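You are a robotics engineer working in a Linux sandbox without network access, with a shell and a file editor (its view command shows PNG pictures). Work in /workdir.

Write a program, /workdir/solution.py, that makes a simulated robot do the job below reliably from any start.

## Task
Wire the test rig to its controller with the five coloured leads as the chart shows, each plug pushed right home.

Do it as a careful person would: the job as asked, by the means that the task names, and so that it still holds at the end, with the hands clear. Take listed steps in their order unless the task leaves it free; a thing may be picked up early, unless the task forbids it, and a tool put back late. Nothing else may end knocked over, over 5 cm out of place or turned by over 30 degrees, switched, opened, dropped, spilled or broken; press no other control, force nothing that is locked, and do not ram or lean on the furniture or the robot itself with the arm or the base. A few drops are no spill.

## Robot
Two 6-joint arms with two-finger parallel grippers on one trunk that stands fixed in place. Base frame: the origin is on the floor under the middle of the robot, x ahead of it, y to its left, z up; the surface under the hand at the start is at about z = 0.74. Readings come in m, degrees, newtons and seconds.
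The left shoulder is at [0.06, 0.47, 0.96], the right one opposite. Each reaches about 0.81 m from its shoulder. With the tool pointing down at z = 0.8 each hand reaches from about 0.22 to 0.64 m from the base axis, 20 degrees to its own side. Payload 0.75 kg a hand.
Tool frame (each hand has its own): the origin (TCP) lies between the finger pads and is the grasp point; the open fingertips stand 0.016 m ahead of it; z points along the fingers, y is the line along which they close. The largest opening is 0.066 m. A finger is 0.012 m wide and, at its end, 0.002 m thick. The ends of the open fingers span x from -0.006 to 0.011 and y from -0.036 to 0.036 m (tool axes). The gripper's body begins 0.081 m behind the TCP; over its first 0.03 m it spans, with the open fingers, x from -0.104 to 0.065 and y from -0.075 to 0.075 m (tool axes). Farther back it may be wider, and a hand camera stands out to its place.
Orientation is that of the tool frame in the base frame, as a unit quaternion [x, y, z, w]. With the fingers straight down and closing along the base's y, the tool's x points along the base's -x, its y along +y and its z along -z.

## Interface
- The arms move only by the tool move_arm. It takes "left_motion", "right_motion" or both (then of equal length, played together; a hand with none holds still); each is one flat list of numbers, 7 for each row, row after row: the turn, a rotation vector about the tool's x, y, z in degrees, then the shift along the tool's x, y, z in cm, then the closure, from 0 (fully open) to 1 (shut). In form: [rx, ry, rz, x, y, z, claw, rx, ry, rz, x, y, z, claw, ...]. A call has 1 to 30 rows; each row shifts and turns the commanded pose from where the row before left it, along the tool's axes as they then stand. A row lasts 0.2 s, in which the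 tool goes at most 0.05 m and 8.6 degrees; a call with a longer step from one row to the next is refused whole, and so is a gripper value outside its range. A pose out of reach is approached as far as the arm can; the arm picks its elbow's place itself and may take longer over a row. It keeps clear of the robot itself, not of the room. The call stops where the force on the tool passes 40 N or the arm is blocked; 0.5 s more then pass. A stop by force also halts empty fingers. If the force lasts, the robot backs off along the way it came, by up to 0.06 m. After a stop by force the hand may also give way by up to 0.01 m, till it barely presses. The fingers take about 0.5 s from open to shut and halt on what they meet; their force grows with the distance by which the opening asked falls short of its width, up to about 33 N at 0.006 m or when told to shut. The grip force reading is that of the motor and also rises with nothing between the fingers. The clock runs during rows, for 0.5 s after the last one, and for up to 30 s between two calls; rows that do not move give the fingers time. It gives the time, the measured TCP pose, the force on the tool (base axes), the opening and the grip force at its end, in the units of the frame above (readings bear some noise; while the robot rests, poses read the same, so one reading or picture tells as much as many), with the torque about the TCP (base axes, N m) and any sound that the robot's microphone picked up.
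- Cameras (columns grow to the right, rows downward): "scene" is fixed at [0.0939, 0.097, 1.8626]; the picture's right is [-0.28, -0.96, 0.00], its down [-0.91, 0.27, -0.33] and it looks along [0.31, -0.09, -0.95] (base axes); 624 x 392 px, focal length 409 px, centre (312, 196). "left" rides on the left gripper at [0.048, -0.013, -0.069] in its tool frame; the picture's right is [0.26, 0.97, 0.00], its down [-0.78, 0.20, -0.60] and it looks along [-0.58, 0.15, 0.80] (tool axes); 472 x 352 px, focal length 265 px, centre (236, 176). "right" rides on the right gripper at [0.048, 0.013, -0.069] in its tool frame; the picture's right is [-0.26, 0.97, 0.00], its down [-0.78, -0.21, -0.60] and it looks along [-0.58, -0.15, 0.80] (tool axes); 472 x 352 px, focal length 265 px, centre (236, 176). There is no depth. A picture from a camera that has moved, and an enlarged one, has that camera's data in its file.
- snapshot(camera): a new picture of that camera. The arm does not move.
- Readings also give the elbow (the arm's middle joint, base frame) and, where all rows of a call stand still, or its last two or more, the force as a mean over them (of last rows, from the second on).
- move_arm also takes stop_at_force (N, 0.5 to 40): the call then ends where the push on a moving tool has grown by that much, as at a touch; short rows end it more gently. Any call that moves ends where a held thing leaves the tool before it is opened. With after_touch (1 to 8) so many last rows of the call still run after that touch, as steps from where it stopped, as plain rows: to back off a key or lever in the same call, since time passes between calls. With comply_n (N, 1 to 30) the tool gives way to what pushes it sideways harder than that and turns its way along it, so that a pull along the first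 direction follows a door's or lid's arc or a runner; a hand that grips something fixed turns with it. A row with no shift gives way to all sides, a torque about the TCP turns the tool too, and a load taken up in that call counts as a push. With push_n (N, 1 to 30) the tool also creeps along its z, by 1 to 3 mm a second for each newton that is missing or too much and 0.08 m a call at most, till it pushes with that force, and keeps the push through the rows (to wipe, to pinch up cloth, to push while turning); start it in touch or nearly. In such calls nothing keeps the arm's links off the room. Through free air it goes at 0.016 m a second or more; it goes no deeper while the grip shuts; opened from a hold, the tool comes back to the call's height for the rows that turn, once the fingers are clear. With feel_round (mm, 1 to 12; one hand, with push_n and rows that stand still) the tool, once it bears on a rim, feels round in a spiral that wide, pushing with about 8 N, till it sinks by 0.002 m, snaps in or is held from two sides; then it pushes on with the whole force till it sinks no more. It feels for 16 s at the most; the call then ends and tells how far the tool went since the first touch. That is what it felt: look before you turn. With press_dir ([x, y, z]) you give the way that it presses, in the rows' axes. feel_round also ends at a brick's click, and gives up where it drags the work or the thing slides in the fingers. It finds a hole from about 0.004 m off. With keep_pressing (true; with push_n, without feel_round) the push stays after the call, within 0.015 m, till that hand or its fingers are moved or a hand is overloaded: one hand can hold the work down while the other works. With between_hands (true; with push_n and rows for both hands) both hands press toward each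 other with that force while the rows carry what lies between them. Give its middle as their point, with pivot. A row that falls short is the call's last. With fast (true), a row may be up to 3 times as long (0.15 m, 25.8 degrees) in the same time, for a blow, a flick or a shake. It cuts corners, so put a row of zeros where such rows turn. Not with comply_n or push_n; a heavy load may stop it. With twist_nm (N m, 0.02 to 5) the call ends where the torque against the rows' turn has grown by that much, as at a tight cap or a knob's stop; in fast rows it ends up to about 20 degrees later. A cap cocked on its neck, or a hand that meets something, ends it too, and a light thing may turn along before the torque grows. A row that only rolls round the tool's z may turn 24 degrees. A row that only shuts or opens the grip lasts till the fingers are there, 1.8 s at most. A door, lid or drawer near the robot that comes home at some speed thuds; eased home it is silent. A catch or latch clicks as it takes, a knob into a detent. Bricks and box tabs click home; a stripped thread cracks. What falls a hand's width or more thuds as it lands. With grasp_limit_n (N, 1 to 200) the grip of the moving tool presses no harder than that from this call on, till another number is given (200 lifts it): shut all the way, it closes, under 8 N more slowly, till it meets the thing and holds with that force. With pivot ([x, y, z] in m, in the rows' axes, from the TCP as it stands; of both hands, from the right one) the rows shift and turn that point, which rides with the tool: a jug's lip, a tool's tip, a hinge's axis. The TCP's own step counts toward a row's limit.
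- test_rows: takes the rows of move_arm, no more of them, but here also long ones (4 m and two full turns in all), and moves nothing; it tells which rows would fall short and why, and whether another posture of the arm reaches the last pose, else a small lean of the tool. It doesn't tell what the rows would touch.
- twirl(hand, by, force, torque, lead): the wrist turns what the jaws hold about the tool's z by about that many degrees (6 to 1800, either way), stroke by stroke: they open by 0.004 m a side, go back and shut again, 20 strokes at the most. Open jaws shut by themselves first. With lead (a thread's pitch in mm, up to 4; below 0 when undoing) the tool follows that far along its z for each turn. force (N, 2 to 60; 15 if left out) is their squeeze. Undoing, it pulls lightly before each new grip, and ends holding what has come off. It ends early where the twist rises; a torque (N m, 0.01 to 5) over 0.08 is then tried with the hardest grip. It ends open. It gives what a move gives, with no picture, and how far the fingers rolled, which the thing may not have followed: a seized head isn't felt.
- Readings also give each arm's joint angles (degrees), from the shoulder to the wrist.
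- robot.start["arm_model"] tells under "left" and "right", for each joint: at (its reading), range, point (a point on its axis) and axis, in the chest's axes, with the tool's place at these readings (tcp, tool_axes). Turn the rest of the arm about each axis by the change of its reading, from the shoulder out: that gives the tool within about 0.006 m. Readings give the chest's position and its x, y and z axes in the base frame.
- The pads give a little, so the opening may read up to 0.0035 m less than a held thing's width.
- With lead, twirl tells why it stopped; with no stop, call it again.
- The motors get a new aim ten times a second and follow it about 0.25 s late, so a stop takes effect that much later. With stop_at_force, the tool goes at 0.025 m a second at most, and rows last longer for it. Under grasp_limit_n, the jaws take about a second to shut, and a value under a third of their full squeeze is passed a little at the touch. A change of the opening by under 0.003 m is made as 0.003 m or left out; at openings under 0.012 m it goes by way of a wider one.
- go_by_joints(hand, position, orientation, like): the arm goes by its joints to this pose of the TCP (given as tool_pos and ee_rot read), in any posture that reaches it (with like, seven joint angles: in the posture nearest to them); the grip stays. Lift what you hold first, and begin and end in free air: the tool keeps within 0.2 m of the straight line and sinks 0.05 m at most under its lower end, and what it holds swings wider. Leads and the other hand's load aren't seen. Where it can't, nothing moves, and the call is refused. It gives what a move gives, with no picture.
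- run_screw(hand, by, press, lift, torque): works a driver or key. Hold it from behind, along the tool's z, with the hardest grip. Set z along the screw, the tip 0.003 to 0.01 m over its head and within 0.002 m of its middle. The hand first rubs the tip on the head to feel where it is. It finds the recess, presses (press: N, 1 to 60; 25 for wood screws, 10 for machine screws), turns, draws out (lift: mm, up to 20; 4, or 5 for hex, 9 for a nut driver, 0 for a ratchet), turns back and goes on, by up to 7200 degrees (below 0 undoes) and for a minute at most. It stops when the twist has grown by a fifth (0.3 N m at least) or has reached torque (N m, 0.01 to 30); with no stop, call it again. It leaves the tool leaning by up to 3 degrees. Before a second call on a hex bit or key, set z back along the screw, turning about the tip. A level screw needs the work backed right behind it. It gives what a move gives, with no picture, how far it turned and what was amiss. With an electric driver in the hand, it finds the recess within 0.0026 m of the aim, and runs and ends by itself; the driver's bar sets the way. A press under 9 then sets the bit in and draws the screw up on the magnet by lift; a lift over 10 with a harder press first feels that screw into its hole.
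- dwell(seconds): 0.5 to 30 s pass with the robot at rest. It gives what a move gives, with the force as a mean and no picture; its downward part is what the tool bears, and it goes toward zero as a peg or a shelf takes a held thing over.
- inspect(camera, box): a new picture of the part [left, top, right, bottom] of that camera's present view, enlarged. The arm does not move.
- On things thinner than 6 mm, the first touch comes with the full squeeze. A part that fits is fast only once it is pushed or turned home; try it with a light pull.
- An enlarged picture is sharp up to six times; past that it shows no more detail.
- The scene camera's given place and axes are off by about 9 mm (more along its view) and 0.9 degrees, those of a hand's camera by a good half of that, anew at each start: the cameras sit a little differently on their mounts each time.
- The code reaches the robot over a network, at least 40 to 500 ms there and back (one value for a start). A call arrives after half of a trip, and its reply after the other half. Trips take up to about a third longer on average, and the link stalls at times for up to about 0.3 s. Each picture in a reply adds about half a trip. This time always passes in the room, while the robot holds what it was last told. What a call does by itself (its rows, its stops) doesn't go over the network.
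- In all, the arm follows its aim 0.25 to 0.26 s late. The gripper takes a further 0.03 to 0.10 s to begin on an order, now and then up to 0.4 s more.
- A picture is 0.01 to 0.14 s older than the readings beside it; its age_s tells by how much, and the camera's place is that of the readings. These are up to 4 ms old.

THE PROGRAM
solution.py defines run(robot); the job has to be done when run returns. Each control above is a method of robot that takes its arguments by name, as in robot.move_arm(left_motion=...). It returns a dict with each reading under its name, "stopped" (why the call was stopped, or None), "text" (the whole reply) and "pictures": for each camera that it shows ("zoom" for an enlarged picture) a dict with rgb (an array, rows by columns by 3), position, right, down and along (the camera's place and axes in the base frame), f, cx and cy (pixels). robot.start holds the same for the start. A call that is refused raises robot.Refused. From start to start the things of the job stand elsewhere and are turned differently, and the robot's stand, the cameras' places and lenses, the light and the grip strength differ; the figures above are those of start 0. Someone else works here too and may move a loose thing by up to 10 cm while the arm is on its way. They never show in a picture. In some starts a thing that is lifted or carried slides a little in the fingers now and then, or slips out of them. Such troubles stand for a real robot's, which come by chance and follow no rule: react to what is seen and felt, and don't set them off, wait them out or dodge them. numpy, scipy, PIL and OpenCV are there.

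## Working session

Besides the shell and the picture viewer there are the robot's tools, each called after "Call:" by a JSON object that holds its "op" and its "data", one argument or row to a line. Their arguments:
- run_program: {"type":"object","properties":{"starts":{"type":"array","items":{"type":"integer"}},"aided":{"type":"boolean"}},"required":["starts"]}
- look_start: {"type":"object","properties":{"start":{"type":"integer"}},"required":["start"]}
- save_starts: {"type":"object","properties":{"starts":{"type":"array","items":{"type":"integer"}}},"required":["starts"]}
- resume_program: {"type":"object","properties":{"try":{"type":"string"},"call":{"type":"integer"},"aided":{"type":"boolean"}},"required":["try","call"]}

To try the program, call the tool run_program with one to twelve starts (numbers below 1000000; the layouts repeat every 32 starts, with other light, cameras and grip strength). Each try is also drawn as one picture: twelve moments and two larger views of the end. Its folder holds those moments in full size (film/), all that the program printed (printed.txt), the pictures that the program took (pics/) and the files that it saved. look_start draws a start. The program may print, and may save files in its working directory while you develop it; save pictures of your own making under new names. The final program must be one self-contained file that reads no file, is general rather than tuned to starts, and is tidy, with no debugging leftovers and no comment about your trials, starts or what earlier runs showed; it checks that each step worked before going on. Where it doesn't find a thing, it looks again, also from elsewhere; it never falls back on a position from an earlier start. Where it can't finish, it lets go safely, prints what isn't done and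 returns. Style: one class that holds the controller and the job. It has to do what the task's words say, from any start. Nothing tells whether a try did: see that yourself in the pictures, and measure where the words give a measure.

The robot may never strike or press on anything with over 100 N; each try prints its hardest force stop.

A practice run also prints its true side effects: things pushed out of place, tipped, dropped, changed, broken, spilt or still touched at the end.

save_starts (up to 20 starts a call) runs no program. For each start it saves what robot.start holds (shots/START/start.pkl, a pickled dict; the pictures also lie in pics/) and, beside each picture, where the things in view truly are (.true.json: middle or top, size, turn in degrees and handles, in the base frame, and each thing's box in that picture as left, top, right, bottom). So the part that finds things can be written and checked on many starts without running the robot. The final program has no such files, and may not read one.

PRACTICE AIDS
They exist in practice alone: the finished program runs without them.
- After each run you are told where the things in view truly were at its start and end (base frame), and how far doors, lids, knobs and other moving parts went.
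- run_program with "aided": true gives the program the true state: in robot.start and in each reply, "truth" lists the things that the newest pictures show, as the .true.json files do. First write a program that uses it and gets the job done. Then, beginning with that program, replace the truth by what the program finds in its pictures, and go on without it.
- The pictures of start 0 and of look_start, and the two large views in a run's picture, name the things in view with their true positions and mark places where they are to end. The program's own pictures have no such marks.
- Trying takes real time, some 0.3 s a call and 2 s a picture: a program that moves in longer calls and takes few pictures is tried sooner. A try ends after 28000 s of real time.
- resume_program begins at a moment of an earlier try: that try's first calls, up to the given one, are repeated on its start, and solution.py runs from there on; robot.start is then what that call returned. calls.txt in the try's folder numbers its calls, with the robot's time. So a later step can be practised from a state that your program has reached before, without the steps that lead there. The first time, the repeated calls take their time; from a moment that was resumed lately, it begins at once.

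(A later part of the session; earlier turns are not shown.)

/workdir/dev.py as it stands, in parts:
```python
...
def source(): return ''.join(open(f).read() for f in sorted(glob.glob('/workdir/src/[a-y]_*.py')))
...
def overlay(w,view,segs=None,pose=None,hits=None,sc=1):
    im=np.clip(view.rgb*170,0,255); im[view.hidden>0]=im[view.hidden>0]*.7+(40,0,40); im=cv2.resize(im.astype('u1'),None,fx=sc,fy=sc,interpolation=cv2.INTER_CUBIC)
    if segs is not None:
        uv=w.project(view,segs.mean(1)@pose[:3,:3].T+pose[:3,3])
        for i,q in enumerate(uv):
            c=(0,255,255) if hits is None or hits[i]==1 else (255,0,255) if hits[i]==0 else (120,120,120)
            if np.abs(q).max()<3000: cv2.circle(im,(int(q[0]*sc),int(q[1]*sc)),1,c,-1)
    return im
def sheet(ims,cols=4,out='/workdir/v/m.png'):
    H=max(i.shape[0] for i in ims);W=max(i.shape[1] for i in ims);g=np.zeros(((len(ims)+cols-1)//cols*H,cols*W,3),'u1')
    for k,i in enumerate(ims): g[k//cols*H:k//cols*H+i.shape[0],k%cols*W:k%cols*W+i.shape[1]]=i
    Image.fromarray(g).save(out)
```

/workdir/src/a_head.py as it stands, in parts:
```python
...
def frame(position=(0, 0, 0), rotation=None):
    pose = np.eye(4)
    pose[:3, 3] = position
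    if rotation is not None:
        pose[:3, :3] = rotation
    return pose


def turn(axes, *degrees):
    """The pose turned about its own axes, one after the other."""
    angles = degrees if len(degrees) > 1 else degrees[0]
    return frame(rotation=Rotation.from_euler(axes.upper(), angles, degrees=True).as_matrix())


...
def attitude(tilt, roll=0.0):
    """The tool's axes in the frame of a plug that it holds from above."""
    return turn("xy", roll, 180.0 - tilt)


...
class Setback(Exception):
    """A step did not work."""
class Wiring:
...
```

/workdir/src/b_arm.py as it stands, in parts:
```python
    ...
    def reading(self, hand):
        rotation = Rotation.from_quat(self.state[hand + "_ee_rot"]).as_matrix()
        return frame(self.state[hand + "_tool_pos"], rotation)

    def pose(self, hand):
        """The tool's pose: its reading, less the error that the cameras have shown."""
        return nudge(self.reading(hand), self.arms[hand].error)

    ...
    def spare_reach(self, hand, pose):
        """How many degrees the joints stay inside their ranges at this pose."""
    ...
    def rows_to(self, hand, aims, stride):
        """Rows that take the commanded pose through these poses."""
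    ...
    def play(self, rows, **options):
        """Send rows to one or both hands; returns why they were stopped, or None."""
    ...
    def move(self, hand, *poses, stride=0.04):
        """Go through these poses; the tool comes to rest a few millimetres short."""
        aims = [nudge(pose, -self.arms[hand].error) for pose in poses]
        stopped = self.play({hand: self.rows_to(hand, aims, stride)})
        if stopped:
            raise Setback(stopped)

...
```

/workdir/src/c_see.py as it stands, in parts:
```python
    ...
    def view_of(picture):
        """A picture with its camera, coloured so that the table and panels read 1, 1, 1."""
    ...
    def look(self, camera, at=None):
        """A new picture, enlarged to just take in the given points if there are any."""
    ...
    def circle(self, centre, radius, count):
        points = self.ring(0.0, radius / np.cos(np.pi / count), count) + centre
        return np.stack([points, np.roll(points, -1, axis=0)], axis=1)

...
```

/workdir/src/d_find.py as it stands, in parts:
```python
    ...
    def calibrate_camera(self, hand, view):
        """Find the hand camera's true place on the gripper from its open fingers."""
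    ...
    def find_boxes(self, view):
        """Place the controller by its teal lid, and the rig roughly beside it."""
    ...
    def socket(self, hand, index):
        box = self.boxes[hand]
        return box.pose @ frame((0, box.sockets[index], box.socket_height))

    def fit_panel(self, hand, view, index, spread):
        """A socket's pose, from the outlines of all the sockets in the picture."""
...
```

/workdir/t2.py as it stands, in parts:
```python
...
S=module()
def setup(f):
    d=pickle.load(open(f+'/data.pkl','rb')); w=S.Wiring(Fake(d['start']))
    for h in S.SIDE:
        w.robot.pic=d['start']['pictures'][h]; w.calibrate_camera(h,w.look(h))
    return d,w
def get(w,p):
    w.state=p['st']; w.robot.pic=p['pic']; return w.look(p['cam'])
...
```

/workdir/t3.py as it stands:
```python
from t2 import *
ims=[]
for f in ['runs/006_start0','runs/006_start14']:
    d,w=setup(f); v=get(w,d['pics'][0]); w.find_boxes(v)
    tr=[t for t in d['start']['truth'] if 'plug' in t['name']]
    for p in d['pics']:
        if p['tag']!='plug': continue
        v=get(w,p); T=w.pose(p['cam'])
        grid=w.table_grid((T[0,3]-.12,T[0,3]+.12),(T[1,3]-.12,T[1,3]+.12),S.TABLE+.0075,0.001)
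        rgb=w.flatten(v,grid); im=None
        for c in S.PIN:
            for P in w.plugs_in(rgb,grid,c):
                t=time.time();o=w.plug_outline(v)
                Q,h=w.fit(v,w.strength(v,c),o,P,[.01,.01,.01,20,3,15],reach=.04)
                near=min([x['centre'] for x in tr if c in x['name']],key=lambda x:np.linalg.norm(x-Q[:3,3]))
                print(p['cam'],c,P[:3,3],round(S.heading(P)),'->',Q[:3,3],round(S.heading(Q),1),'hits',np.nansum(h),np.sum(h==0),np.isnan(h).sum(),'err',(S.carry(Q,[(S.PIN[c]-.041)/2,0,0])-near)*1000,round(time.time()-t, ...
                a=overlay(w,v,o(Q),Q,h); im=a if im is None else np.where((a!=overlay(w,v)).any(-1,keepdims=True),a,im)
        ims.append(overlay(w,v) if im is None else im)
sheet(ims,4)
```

View /workdir/v/m.png

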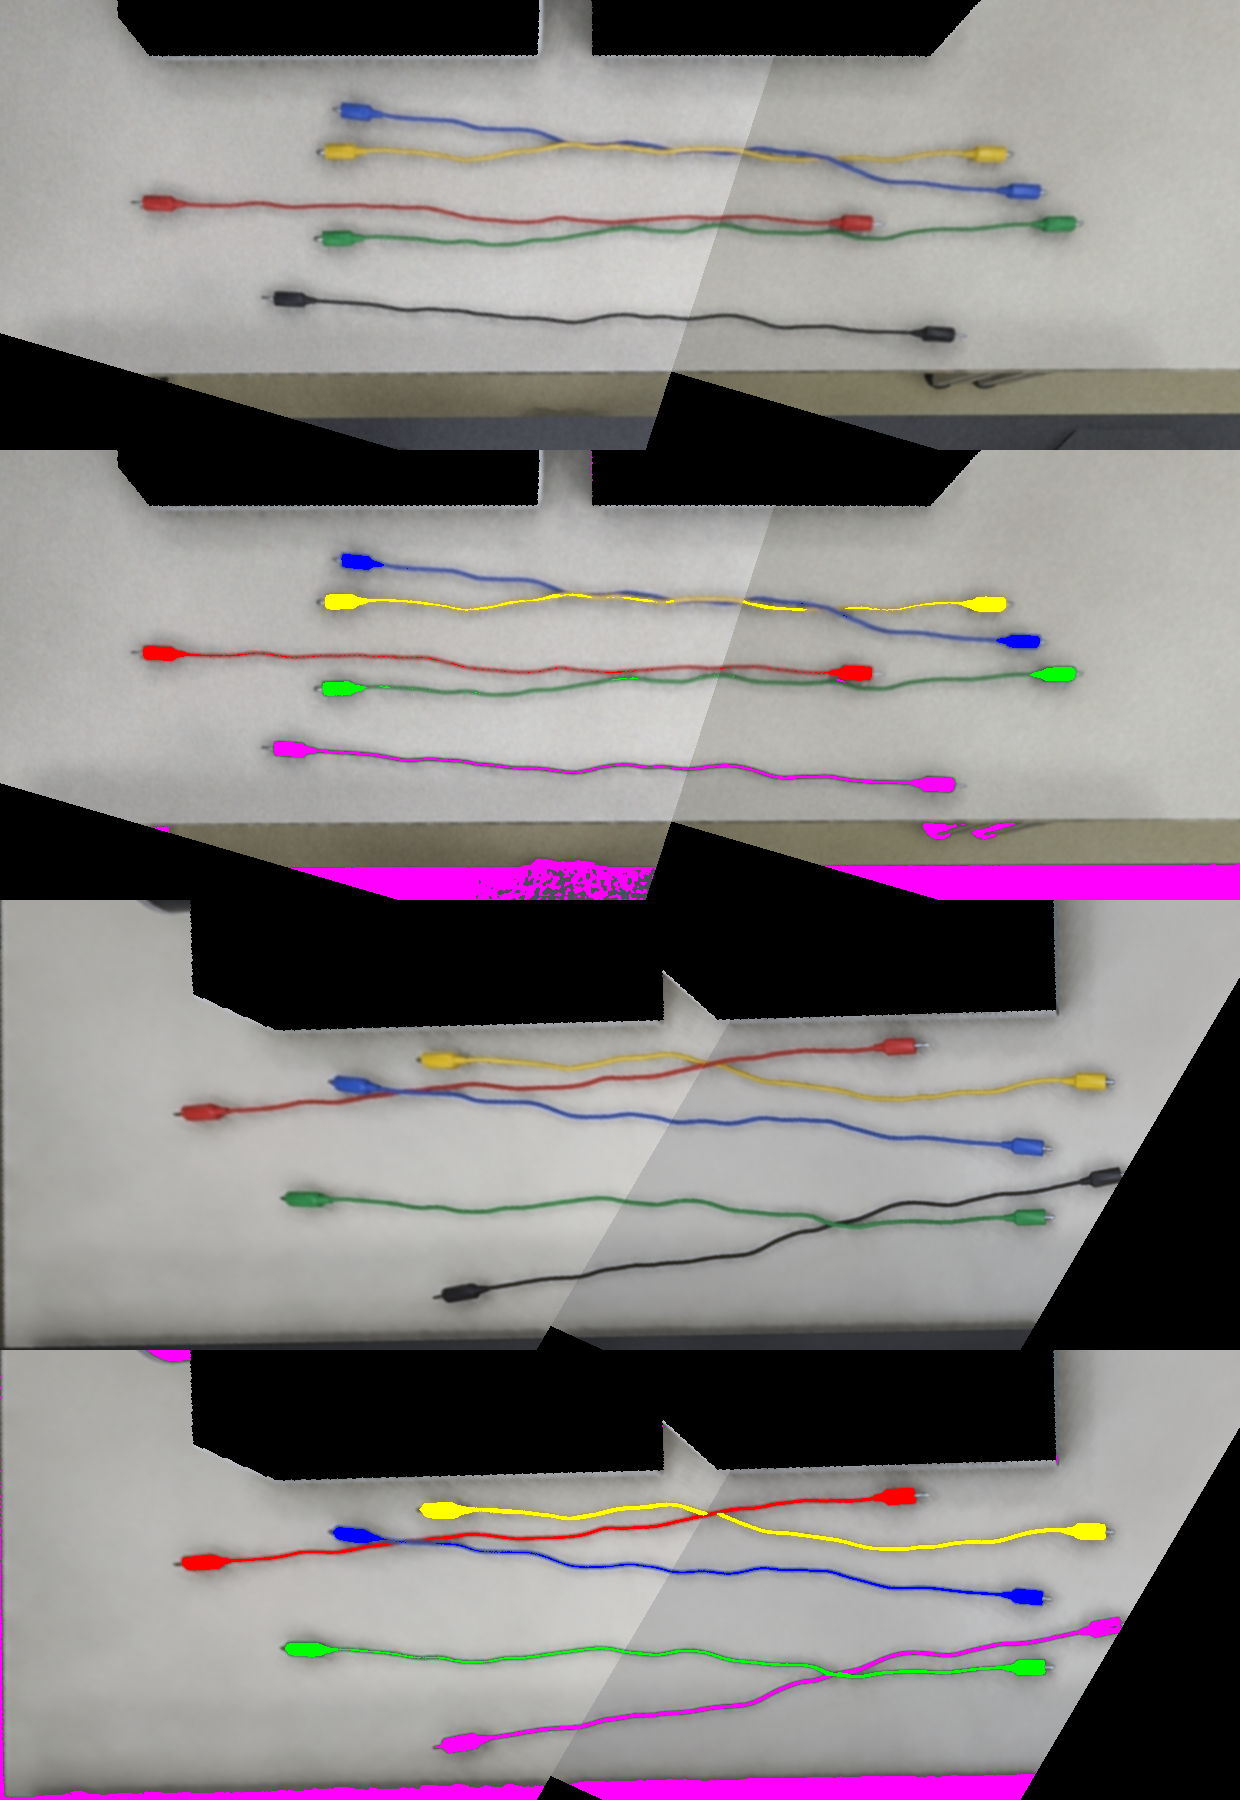

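```bash
cd /workdir; sed -i 's/c=(0,255,255) if hits is None or hits\[i\]==1/c=(0,255,255) if hits is None or len(hits)!=len(uv) or hits[i]==1/' dev.py; python3 t3.py
```

```text
left black [0.2985 0.3279 0.7475] 94 -> [0.2986 0.3303 0.7434] 88.3 hits 54.0 12 0 err [-4.7898  1.8535 -4.6287] 0.01
left black [0.3078 0.2844 0.7475] -90 -> [0.3139 0.2822 0.7588] -96.5 hits 25.0 5 23 err [ 12.4006 -19.3741  10.5596] 0.01
left yellow [0.4458 0.2768 0.7475] 94 -> [0.4468 0.2797 0.7426] 92.4 hits 67.0 0 0 err [-2.5481  2.6751 -5.3089] 0.01
left green [0.3573 0.2777 0.7475] 97 -> [0.3573 0.28   0.7441] 92.3 hits 61.0 4 0 err [-5.091   0.0251 -3.3863] 0.01
left blue [0.4848 0.2357 0.7475] -97 -> [0.4867 0.2343 0.7448] -96.1 hits 48.0 8 28 err [-1.6279  5.2375 -3.8183] 0.01
right black [ 0.265  -0.3608  0.7475] -95 -> [ 0.2657 -0.3636  0.7473] -91.1 hits 59.0 3 0 err [  0.9242 -13.1449  -0.8199] 0.01
right black [ 0.1442 -0.3653  0.7475] -90 -> [ 0.1403 -0.371   0.7505] -100.7 hits 14.0 32 12 err [-122.1807  -20.7725    2.6714] 0.01
right yellow [ 0.4427 -0.4118  0.7475] -90 -> [ 0.4429 -0.4116  0.7459] -90.0 hits 63.0 1 0 err [-2.0911 -8.6124 -1.9858] 0.01
right green [ 0.3692 -0.4893  0.7475] -93 -> [ 0.3707 -0.4894  0.7477] -88.7 hits 35.0 0 0 err [ -3.699  -17.3569  -0.498 ] 0.01
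right blue [ 0.4035 -0.4506  0.7475] -94 -> [ 0.4042 -0.4496  0.7469] -92.4 hits 43.0 0 0 err [ -2.1301 -12.6107  -1.2395] 0.01
left black [0.1461 0.2688 0.7475] 120 -> [0.1472 0.2733 0.7535] 125.0 hits 3.0 25 0 err [-76.0301  99.2501   5.5827] 0.01
left black [0.2365 0.1855 0.7475] 98 -> [0.2367 0.1848 0.7477] 97.1 hits 67.0 2 0 err [ 7.3491  8.3627 -0.0815] 0.01
left yellow [0.4679 0.2002 0.7475] 88 -> [0.4681 0.2008 0.7489] 86.9 hits 62.0 3 8 err [4.2923 5.8478 0.7953] 0.01
left blue [0.4455 0.2898 0.7475] 86 -> [0.4483 0.2934 0.7512] 80.0 hits 31.0 1 0 err [ 5.4953 10.6013  2.9232] 0.01
right black [ 0.3358 -0.4933  0.7475] -84 -> [ 0.3359 -0.4841  0.7567] -85.8 hits 38.0 25 33 err [0.9313 9.3297 9.5459] 0.01
right black [ 0.3373 -0.4852  0.7475] -94 -> [ 0.3487 -0.4751  0.7602] -84.7 hits 56.0 28 0 err [13.4578 18.3495 12.6461] 0.01
right yellow [ 0.4276 -0.479   0.7475] -96 -> [ 0.4274 -0.4804  0.7437] -95.2 hits 62.0 2 9 err [-0.1712 -0.4311 -3.7288] 0.01
```

View /workdir/v/m.png

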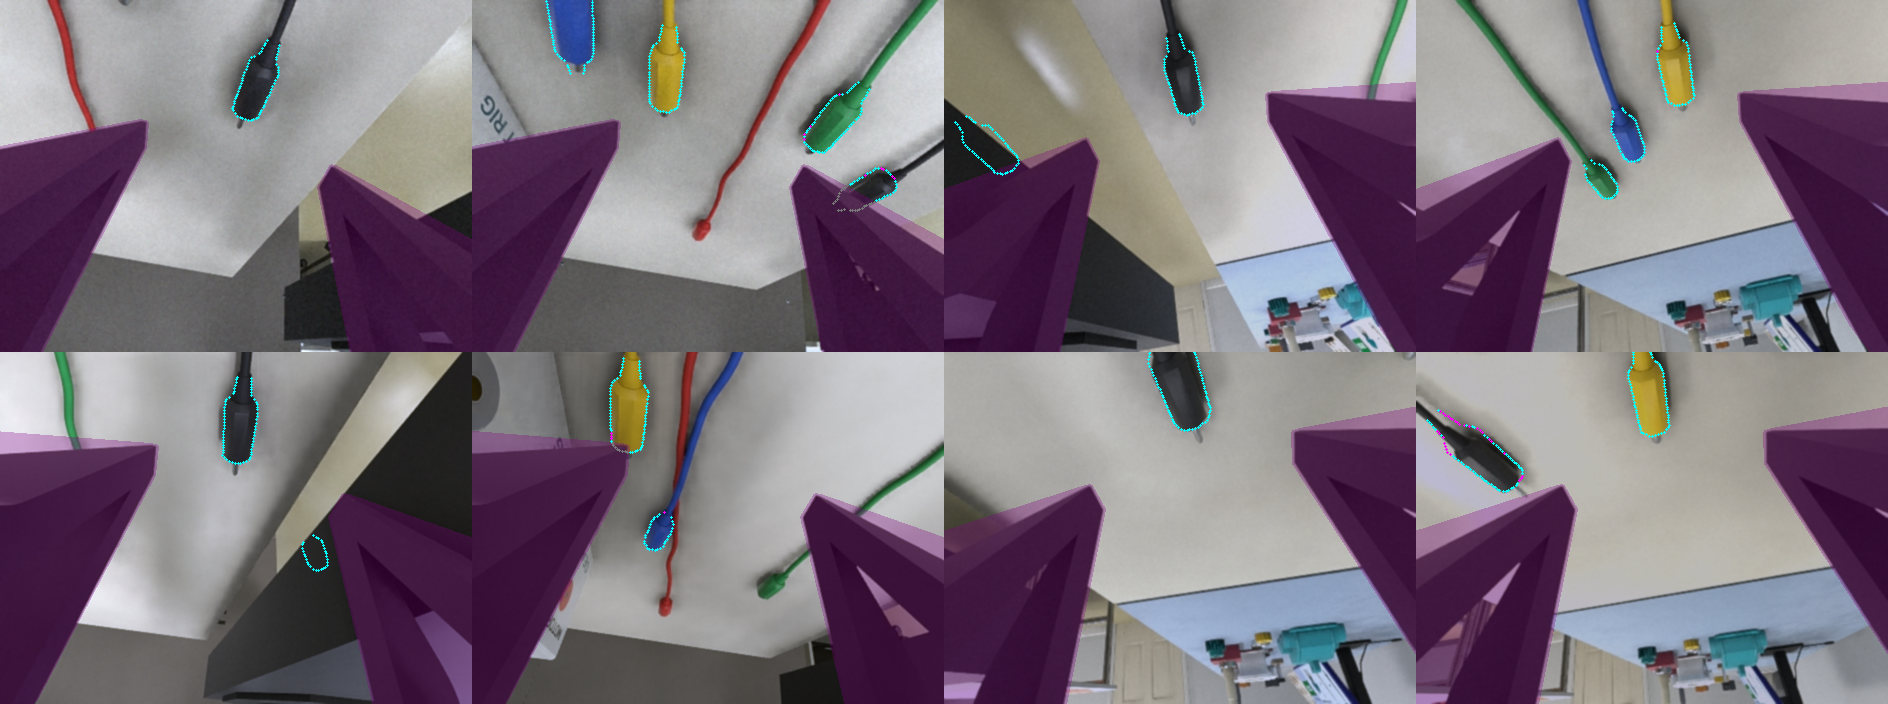

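```bash
cd /workdir; cat > t4.py <<'E'
from t2 import *
ims=[]
d,w=setup('runs/008_start0')
for h,y in (('left',.256),('right',-.165)): w.boxes[h].pose=S.frame((.545+.01,y-.012,.74))
for p in d['pics']:
    if p['tag'] not in('rig','ctl'): continue
    h=p['cam'];v=get(w,p); T=w.pose(h); b=w.boxes[h]
    i=int(np.argmin([abs(w.socket(h,k)[1,3]-T[1,3]) for k in range(5)]))
    t=time.time();Q=w.fit_panel(h,v,i,.025)
    if Q is None: print(h,i,None); ims.append(overlay(w,v)); continue
    B=Q@S.frame((0,-b.sockets[i],0))
    print(h,i,T[:3,3],Q[:3,3],B[:3,3],np.degrees(S.gap(Q,np.eye(4))[3:]).round(1),round(time.time()-t,2))
    segs=np.vstack([w.circle((0,y-b.sockets[i],0),S.DISC_RADIUS,32) for y in b.sockets])
    ims.append(overlay(w,v,segs,Q))
sheet(ims,4)
E
python3 t4.py
```

```text
left 0 None
left 0 [0.4882 0.3866 0.8591] [0.5435 0.4133 0.7886] [0.5482 0.2584 0.7922] [-1.4  0.1  1.7] 0.25
left 1 [0.4915 0.3446 0.8726] [0.5437 0.3478 0.7889] [0.5464 0.2578 0.7909] [-1.3  0.1  1.7] 0.24
left 1 [0.4916 0.2994 0.8592] [0.5427 0.3482 0.7877] [0.5453 0.2582 0.7898] [-1.3  0.6  1.7] 0.24
left 2 [0.4893 0.2548 0.86  ] [0.5438 0.2581 0.7886] [0.5438 0.2581 0.7886] [-1.2  0.6  1.6] 0.24
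left 2 [0.4903 0.2196 0.8581] [0.5424 0.2589 0.7876] [0.5424 0.2589 0.7876] [-1.2  0.9  1.5] 0.24
left 3 [0.4895 0.1803 0.8605] [0.5433 0.183  0.7883] [0.5415 0.258  0.7866] [-1.3  1.   1.4] 0.24
left 4 [0.4904 0.1066 0.8588] [0.5431 0.1081 0.7876] [0.5399 0.258  0.7844] [-1.2  1.1  1.2] 0.26
left 4 None
left 2 None
left 1 None
left 0 None
right 1 [ 0.4876 -0.0822  0.8632] [ 0.5473 -0.1084  0.7853] [ 0.5484 -0.1782  0.7895] [-3.4  1.4  0.9] 0.27
right 1 [ 0.4898 -0.1256  0.8421] [ 0.5485 -0.1061  0.7831] [ 0.5494 -0.176   0.7871] [-3.3  1.6  0.8] 0.26
right 2 [ 0.4916 -0.1703  0.8602] [ 0.5479 -0.1868  0.7847] [ 0.5477 -0.1769  0.7841] [-3.4  1.2  0.8] 0.26
right 3 [ 0.4907 -0.2297  0.8615] [ 0.5468 -0.2459  0.785 ] [ 0.5457 -0.176   0.7811] [-3.2  1.9  0.8] 0.26
right 4 [ 0.489  -0.2879  0.8618] [ 0.5454 -0.3046  0.7845] [ 0.5438 -0.1749  0.7775] [-3.1  2.   0.7] 0.26
right 4 None
right 2 None
right 1 None
```

View /workdir/v/m.png

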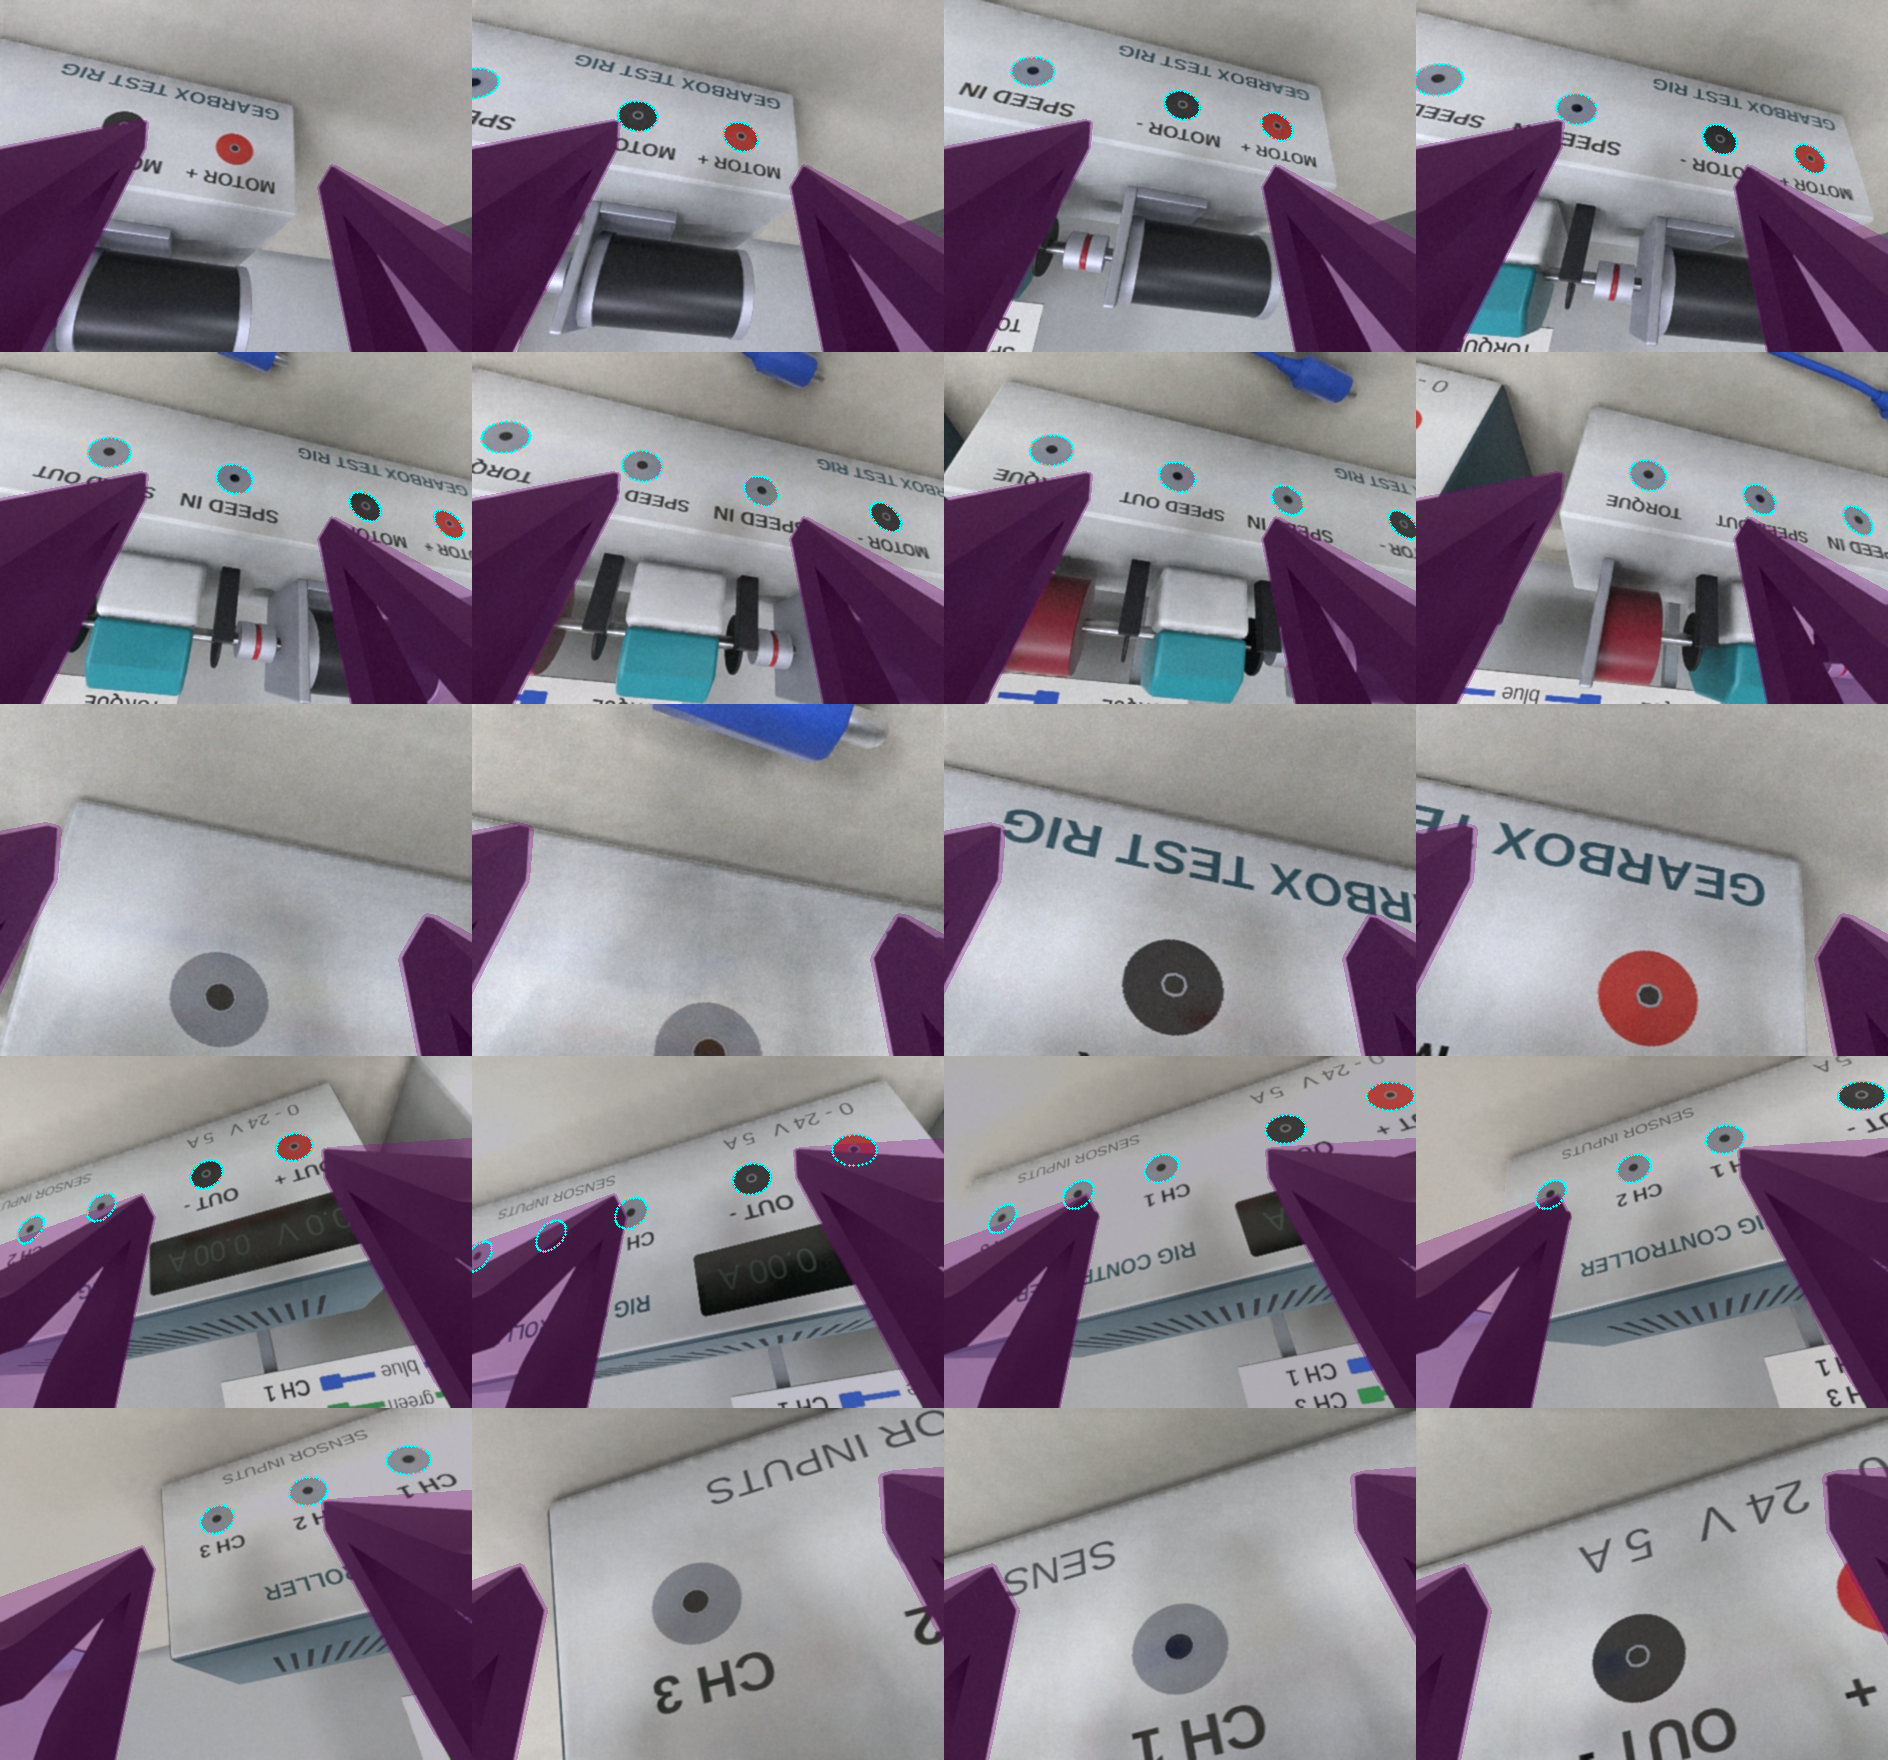

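```bash
cd /workdir; cat > src/e_job.py <<'E'
    # ------------------------------------------------------------------- job

    def park(self, *hands):
        """Draw the hands back to where they hide nothing from the scene camera."""
        rows = {}
        for hand in hands:
            here = self.reading(hand)
            way = [frame((x, SIDE[hand] * y, 1.03)) @ attitude(0) for x, y in ((0.2, 0.2), (0.02, 0.17))]
            if here[0, 3] > 0.1:
                rows[hand] = self.rows_to(hand, way, 0.045)
        if rows and self.play(rows):
            raise Setback(self.state["stopped"])

E
cat > mk.py <<'E'
import sys,dev
src=dev.source()
for f in sys.argv[1:]: src+='\n'+open(f).read()
open('/workdir/solution.py','w').write(src); compile(src,'s','exec')
E
cat > x1.py <<'E'
import pickle
np.set_printoptions(precision=4,suppress=True,linewidth=170)
class Rec:
    def __init__(s,r): s.r=r; s.start=r.start; s.Refused=r.Refused; s.st=r.start; s.pics=[]; s.tag=''
    def __getattr__(s,n):
        def f(**k):
            r=getattr(s.r,n)(**k)
            if 'left_tool_pos' in r: s.st=r
            if n in('snapshot','inspect'): s.pics.append(dict(tag=s.tag,cam=k['camera'],pic=list(r['pictures'].values())[0],st={a:b for a,b in s.st.items() if a not in('pictures','text')}))
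            return r
        return f
    def save(s): pickle.dump(dict(start=dict(s.start),pics=s.pics),open('data.pkl','wb'))
def run(robot):
    r=Rec(robot); w=Wiring(r)
    try:
        for h in SIDE: w.calibrate_camera(h,w.view_of(robot.start['pictures'][h]))
        w.park(*SIDE); r.tag='scene'; w.find_boxes(w.look('scene')); r.tag='tile'
        for y0,y1 in((-.62,-.18),(-.22,.22),(.18,.62)): w.look('scene',[(x,y,TABLE) for x in(.17,.58) for y in(y0,y1)])
        for h in SIDE:
            w.move(h,frame((.2,SIDE[h]*.2,1.03))@attitude(0))
            for i,yaw,tilt,roll,back in((2,0,25,0,.085),(1,0,25,0,.065),(3,0,25,0,.06),(4,0,25,0,.06),(2,35,20,0,.085),(2,-35,20,0,.085),(2,0,25,25,.06),(2,0,25,-25,.06),(2,0,10,0,.09)):
                P=w.socket(h,i)@turn('z',yaw)@frame((-back,0,.085))@attitude(tilt,roll)
                sp=w.spare_reach(h,P)
                if sp<1: print('skip',h,i,yaw,tilt,roll,sp); continue
                w.move(h,P); r.tag=('panel',i,yaw,tilt,roll); Q=w.fit_panel(h,w.look(h),i,.035)
                if Q is None: print(h,i,'none'); continue
                e=gap(w.socket(h,i),Q); 
                if i==2 and yaw==0 and back==.085: w.boxes[h].pose[:2,3]-=e[:2]
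            w.park(h)
    finally: r.save()
E
python3 mk.py x1.py
```

```text
(no output)
```

Call:
{"op": "run_program", "data": {
  "starts": [1,2,3,37]
}}

```text
start 1: the program ran to its end; ended at 59 s after 45 calls; force stops 0; side effects: none; picture: runs/009_start1/film.png
truly, at the start (base frame, m): red lead middle [0.389, -0.031, 0.743]; red plug middle [0.363, 0.319, 0.748], turned 5.0 degrees; red plug middle [0.414, -0.381, 0.748], turned 5.0 degrees; black lead middle [0.277, 0.003, 0.743]; black plug middle [0.297, 0.329, 0.748], turned -3.0 degrees; black plug middle [0.257, -0.323, 0.748], turned -3.0 degrees; yellow lead middle [0.505, 0.01, 0.743]; yellow plug middle [0.512, 0.334, 0.748], turned 0.0 degrees; yellow plug middle [0.519, -0.312, 0.748], turned 12.0 degrees; green lead middle [0.466, 0.12, 0.743]; green plug middle [0.435, 0.479, 0.748], turned 5.0 degrees; green plug middle [0.491, -0.24, 0.748], turned -7.0 degrees; blue lead middle [0.465, -0.058, 0.743]; blue plug middle [0.434, 0.276, 0.748], turned 7.0 degrees; blue plug middle [0.496, -0.392, 0.748], turned 6.0 degrees
truly, at the end (base frame, m): red lead middle [0.389, -0.031, 0.743]; red plug middle [0.363, 0.319, 0.748], turned 5.0 degrees; red plug middle [0.414, -0.381, 0.748], turned 5.0 degrees; black lead middle [0.277, 0.003, 0.743]; black plug middle [0.297, 0.329, 0.748], turned -3.0 degrees; black plug middle [0.257, -0.323, 0.748], turned -3.0 degrees; yellow lead middle [0.505, 0.01, 0.743]; yellow plug middle [0.512, 0.334, 0.748], turned 0.0 degrees; yellow plug middle [0.519, -0.312, 0.748], turned 12.0 degrees; green lead middle [0.466, 0.12, 0.743]; green plug middle [0.435, 0.479, 0.748], turned 5.0 degrees; green plug middle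 [0.491, -0.24, 0.748], turned -7.0 degrees; blue lead middle [0.465, -0.058, 0.743]; blue plug middle [0.434, 0.276, 0.748], turned 7.0 degrees; blue plug middle [0.496, -0.392, 0.748], turned 6.0 degrees
left 2 none
left 2 none
right 4 none
right 2 none

start 2: the program ran to its end; ended at 50 s after 45 calls; force stops 0; side effects: none; picture: runs/009_start2/film.png
truly, at the start (base frame, m): red lead middle [0.385, 0.029, 0.743]; red plug middle [0.424, 0.378, 0.748], turned -5.0 degrees; red plug middle [0.346, -0.319, 0.748], turned -5.0 degrees; black lead middle [0.218, -0.062, 0.743]; black plug middle [0.225, 0.264, 0.748], turned 0.0 degrees; black plug middle [0.211, -0.388, 0.748], turned 0.0 degrees; yellow lead middle [0.427, -0.025, 0.743]; yellow plug middle [0.437, 0.299, 0.748], turned -1.0 degrees; yellow plug middle [0.418, -0.349, 0.748], turned -1.0 degrees; green lead middle [0.274, -0.064, 0.743]; green plug middle [0.277, 0.296, 0.748], turned 0.0 degrees; green plug middle [0.271, -0.425, 0.748], turned -12.0 degrees; blue lead middle [0.298, -0.176, 0.743]; blue plug middle [0.361, 0.154, 0.748], turned -10.0 degrees; blue plug middle [0.234, -0.506, 0.748], turned -10.0 degrees
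truly, at the end (base frame, m): red lead middle [0.385, 0.029, 0.743]; red plug middle [0.424, 0.378, 0.748], turned -5.0 degrees; red plug middle [0.346, -0.319, 0.748], turned -5.0 degrees; black lead middle [0.218, -0.062, 0.743]; black plug middle [0.225, 0.264, 0.748], turned 0.0 degrees; black plug middle [0.211, -0.388, 0.748], turned 0.0 degrees; yellow lead middle [0.427, -0.025, 0.743]; yellow plug middle [0.437, 0.299, 0.748], turned -1.0 degrees; yellow plug middle [0.418, -0.349, 0.748], turned -1.0 degrees; green lead middle [0.274, -0.064, 0.743]; green plug middle [0.277, 0.296, 0.748], turned 0.0 degrees; green plug middle [0.271, -0.425, 0.748], turned -12.0 degrees; blue lead middle [0.298, -0.176, 0.743]; blue plug middle [0.361, 0.154, 0.748], turned -10.0 degrees; blue plug middle [0.234, -0.506, 0.748], turned -10.0 degrees
left 2 none
left 2 none
right 2 none
right 1 none
right 3 none
right 2 none

start 3: the program ran to its end; ended at 73 s after 45 calls; force stops 0; side effects: none; picture: runs/009_start3/film.png
truly, at the start (base frame, m): red lead middle [0.394, -0.045, 0.743]; red plug middle [0.387, 0.305, 0.748], turned 2.0 degrees; red plug middle [0.399, -0.396, 0.748], turned 2.0 degrees; black lead middle [0.283, 0.025, 0.743]; black plug middle [0.265, 0.351, 0.748], turned 4.0 degrees; black plug middle [0.301, -0.301, 0.748], turned 4.0 degrees; yellow lead middle [0.477, 0.039, 0.744]; yellow plug middle [0.514, 0.354, 0.748], turned -3.0 degrees; yellow plug middle [0.442, -0.27, 0.748], turned 13.0 degrees; green lead middle [0.338, 0.061, 0.743]; green plug middle [0.331, 0.421, 0.748], turned 2.0 degrees; green plug middle [0.346, -0.3, 0.748], turned 2.0 degrees; blue lead middle [0.452, -0.018, 0.743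]; blue plug middle [0.439, 0.318, 0.748], turned 5.0 degrees; blue plug middle [0.481, -0.352, 0.748], turned 5.0 degrees
truly, at the end (base frame, m): red lead middle [0.394, -0.045, 0.743]; red plug middle [0.387, 0.305, 0.748], turned 2.0 degrees; red plug middle [0.399, -0.396, 0.748], turned 2.0 degrees; black lead middle [0.283, 0.025, 0.743]; black plug middle [0.265, 0.351, 0.748], turned 4.0 degrees; black plug middle [0.301, -0.301, 0.748], turned 4.0 degrees; yellow lead middle [0.477, 0.039, 0.744]; yellow plug middle [0.514, 0.354, 0.748], turned -3.0 degrees; yellow plug middle [0.442, -0.27, 0.748], turned 13.0 degrees; green lead middle [0.338, 0.061, 0.743]; green plug middle [0.331, 0.421, 0.748], turned 2.0 degrees; green plug middle [0.346, -0.3, 0.748], turned 2.0 degrees; blue lead middle [0.452, -0.018, 0.743]; blue plug middle [0.439, 0.318, 0.748], turned 5.0 degrees; blue plug middle [0.481, -0.352, 0.748], turned 5.0 degrees
left 3 none
left 4 none
left 2 none
right 2 none
right 1 none
right 2 none
right 2 none

start 37: the program ran to its end; ended at 53 s after 45 calls; force stops 0; side effects: none; picture: runs/009_start37/film.png
truly, at the start (base frame, m): red lead middle [0.464, 0.115, 0.743]; red plug middle [0.422, 0.459, 0.748], turned 5.0 degrees; red plug middle [0.514, -0.221, 0.748], turned -6.0 degrees; black lead middle [0.329, -0.09, 0.744]; black plug middle [0.273, 0.23, 0.748], turned 5.0 degrees; black plug middle [0.374, -0.411, 0.748], turned 9.0 degrees; yellow lead middle [0.505, -0.011, 0.744]; yellow plug middle [0.453, 0.292, 0.748], turned 34.0 degrees; yellow plug middle [0.49, -0.327, 0.748], turned -173.0 degrees; green lead middle [0.307, 0.034, 0.743]; green plug middle [0.334, 0.391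, 0.748], turned -3.0 degrees; green plug middle [0.273, -0.324, 0.748], turned -4.0 degrees; blue lead middle [0.426, -0.013, 0.743]; blue plug middle [0.4, 0.322, 0.748], turned 5.0 degrees; blue plug middle [0.451, -0.348, 0.748], turned 5.0 degrees
truly, at the end (base frame, m): red lead middle [0.464, 0.115, 0.743]; red plug middle [0.422, 0.459, 0.748], turned 5.0 degrees; red plug middle [0.514, -0.221, 0.748], turned -6.0 degrees; black lead middle [0.329, -0.09, 0.744]; black plug middle [0.273, 0.23, 0.748], turned 5.0 degrees; black plug middle [0.374, -0.411, 0.748], turned 9.0 degrees; yellow lead middle [0.505, -0.011, 0.744]; yellow plug middle [0.453, 0.292, 0.748], turned 34.0 degrees; yellow plug middle [0.49, -0.327, 0.748], turned -173.0 degrees; green lead middle [0.307, 0.034, 0.743]; green plug middle [0.334, 0.391, 0.748], turned -3.0 degrees; green plug middle [0.273, -0.324, 0.748], turned -4.0 degrees; blue lead middle [0.426, -0.013, 0.743]; blue plug middle [0.4, 0.322, 0.748], turned 5.0 degrees; blue plug middle [0.451, -0.348, 0.748], turned 5.0 degrees
```

```bash
cd /workdir; cat > t5.py <<'E'
from t2 import *
ims=[]
for s in (1,2,3,37):
    d,w=setup(f'runs/009_start{s}'); w.find_boxes(get(w,d['pics'][0]))
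    for p in d['pics'][4:]:
        h=p['cam'];v=get(w,p);_,i,yaw,tilt,roll=p['tag'];b=w.boxes[h]
        Q=w.fit_panel(h,v,i,.035)
        if Q is None:
            segs=np.vstack([w.circle((0,y-b.sockets[i],0),S.DISC_RADIUS,32) for y in b.sockets])
            ims.append(cv2.resize(overlay(w,v,segs,w.socket(h,i)),None,fx=.6,fy=.6,interpolation=cv2.INTER_AREA)); print(s,h,p['tag'][1:],'NONE'); continue
        e=S.gap(w.socket(h,i),Q)
        if i==2 and yaw==0 and tilt==25 and roll==0: b.pose[:2,3]-=e[:2]
        print(s,h,p['tag'][1:],((Q[:3,3]-[0,b.sockets[i],.74+b.socket_height])*1000).round(1),np.degrees(S.gap(Q,np.eye(4))[3:]).round(1))
sheet(ims,6)
E
python3 t5.py
```

```text
1 left (2, 0, 25, 0) [541.2 254.8   4. ] [-2.6 -0.5  2.1]
1 left (1, 0, 25, 0) [544.2 255.3   6.1] [-2.1 -2.2  2.3]
1 left (3, 0, 25, 0) [541.2 254.5   4.5] [-2.6 -0.1  1.8]
1 left (4, 0, 25, 0) [540.4 253.4   3.9] [-2.6  0.5  1.6]
1 left (2, 35, 20, 0) [540.2 253.5   0.8] [-2.2 -0.5  1.8]
1 left (2, -35, 20, 0) [548.3 257.3   9.2] [-1.9 -1.3  2.6]
1 left (2, 0, 25, 25) [539.6 253.5   0.7] [-2.7 -0.6  1.5]
1 left (2, 0, 25, -25) NONE
1 left (2, 0, 10, 0) NONE
1 right (2, 0, 25, 0) [ 539.7 -182.3    0.5] [ 1.9  2.9 -5. ]
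1 right (1, 0, 25, 0) [ 541.2 -179.7    1.4] [ 2.   3.4 -4.3]
1 right (3, 0, 25, 0) [ 543.1 -179.3    3.2] [ 2.1  2.9 -5.2]
1 right (4, 0, 25, 0) NONE
1 right (2, 35, 20, 0) [ 547.  -174.9    8.1] [ 2.6  2.9 -4.5]
1 right (2, -35, 20, 0) [ 535.7 -176.8   -0.3] [ 2.   3.6 -3.8]
1 right (2, 0, 25, 25) NONE
1 right (2, 0, 25, -25) [ 539.5 -180.3    0.2] [ 2.1  3.4 -4.8]
1 right (2, 0, 10, 0) [ 542.1 -176.5    3. ] [ 2.   3.1 -4.3]
2 left (2, 0, 25, 0) [492.4 146.5   5.8] [-0.8 -1.2 -1.4]
2 left (1, 0, 25, 0) [493.7 148.9   6.9] [-0.7 -1.9 -1.3]
2 left (3, 0, 25, 0) [492.1 147.3   5.2] [-0.9 -1.  -1.5]
2 left (4, 0, 25, 0) [492.1 147.4   5.4] [-0.8 -0.8 -1.6]
2 left (2, 35, 20, 0) NONE
2 left (2, -35, 20, 0) [495.1 149.8   8.8] [-0.7 -2.4 -0.9]
2 left (2, 0, 25, 25) [491.3 148.    2.6] [-0.7 -0.5 -1.7]
2 left (2, 0, 25, -25) [496.5 151.8   9.3] [-0.7 -1.9 -0.6]
2 left (2, 0, 10, 0) NONE
2 right (2, 0, 25, 0) NONE
2 right (1, 0, 25, 0) NONE
2 right (3, 0, 25, 0) NONE
2 right (4, 0, 25, 0) [ 492.9 -260.7    4.6] [-4.2  1.3  4.9]
2 right (2, 35, 20, 0) [ 486.3 -258.9    0.9] [-3.9  0.5  5.3]
2 right (2, -35, 20, 0) NONE
2 right (2, 0, 25, 25) [ 489.5 -250.1    5.1] [-2.7 -0.1  6.2]
2 right (2, 0, 25, -25) [ 503.2 -264.1   14.2] [-4.7 -0.1  3.8]
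2 right (2, 0, 10, 0) [ 496.6 -262.1    6.6] [-4.1  0.3  4.7]
3 left (2, 0, 25, 0) [543.4 255.1   4.3] [ 2.6 -0.2 -2.5]
3 left (1, 0, 25, 0) [544.9 253.1   4.9] [ 2.2 -0.4 -2.9]
3 left (3, 0, 25, 0) NONE
3 left (4, 0, 25, 0) NONE
3 left (2, 35, 20, 0) NONE
3 left (2, -35, 20, 0) [542.9 253.9   3. ] [ 1.8 -0.6 -3. ]
3 left (2, 0, 25, 25) [545.3 255.7   5.1] [ 2.   0.4 -2.6]
3 left (2, 0, 25, -25) [545.3 254.3   4.6] [ 2.5 -0.8 -3.3]
3 left (2, 0, 10, 0) [546.2 253.6   3.9] [ 1.7 -0.6 -2.5]
3 right (2, 0, 25, 0) NONE
3 right (1, 0, 25, 0) NONE
3 right (3, 0, 25, 0) [ 543.7 -164.2   10. ] [ 1.4  0.5 -1.3]
3 right (4, 0, 25, 0) [ 523.7 -175.6  -17.8] [  2.9 -32.4  -0.2]
3 right (2, 35, 20, 0) NONE
3 right (2, -35, 20, 0) NONE
3 right (2, 0, 25, 25) [ 547.8 -169.    13. ] [ 0.7 -0.1 -1.1]
3 right (2, 0, 25, -25) [ 539.6 -164.9    4.6] [ 1.7  1.7 -0.9]
3 right (2, 0, 10, 0) [ 545.1 -164.5   10.5] [ 1.1  0.1 -0.7]
37 left (2, 0, 25, 0) [542.1 260.3   1.5] [-1.  1.  2.]
37 left (1, 0, 25, 0) [544.  258.2   3.3] [-0.9  0.1  2.1]
37 left (3, 0, 25, 0) [543.6 258.7   3.6] [-1.2  1.2  1.9]
37 left (4, 0, 25, 0) [543.  259.2   3.9] [-1.3  1.2  1.7]
37 left (2, 35, 20, 0) [542.1 257.6   2.1] [-1.2  0.9  1.8]
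37 left (2, -35, 20, 0) [546.3 257.    4.8] [-1.   0.7  1.8]
37 left (2, 0, 25, 25) [542.9 259.    2.8] [-1.2  0.5  2. ]
37 left (2, 0, 25, -25) [545.6 257.1   3.9] [-1.   1.1  1.1]
37 left (2, 0, 10, 0) [544.  257.8   2.9] [-1.   0.4  2.1]
37 right (2, 0, 25, 0) [ 544.9 -170.4    8.2] [-0.4  0.5 -0.6]
37 right (1, 0, 25, 0) [ 545.3 -170.4    8.6] [-0.4  0.8 -0.5]
37 right (3, 0, 25, 0) [ 545.8 -168.4    8. ] [-0.3  1.1 -0.7]
37 right (4, 0, 25, 0) [ 545.  -168.2    8.2] [-0.5  1.1 -0.7]
37 right (2, 35, 20, 0) [ 544.5 -167.1    8.4] [ 0.   0.9 -0.2]
37 right (2, -35, 20, 0) [ 543.9 -169.7    8.8] [-0.4  1.  -0.2]
37 right (2, 0, 25, 25) [ 545.  -166.5    7.5] [-0.1  0.8  0.1]
37 right (2, 0, 25, -25) [ 545.4 -169.4    9.4] [-0.2  0.8 -0.8]
37 right (2, 0, 10, 0) [ 545.3 -168.3    8.3] [-0.5  1.  -0.6]
```

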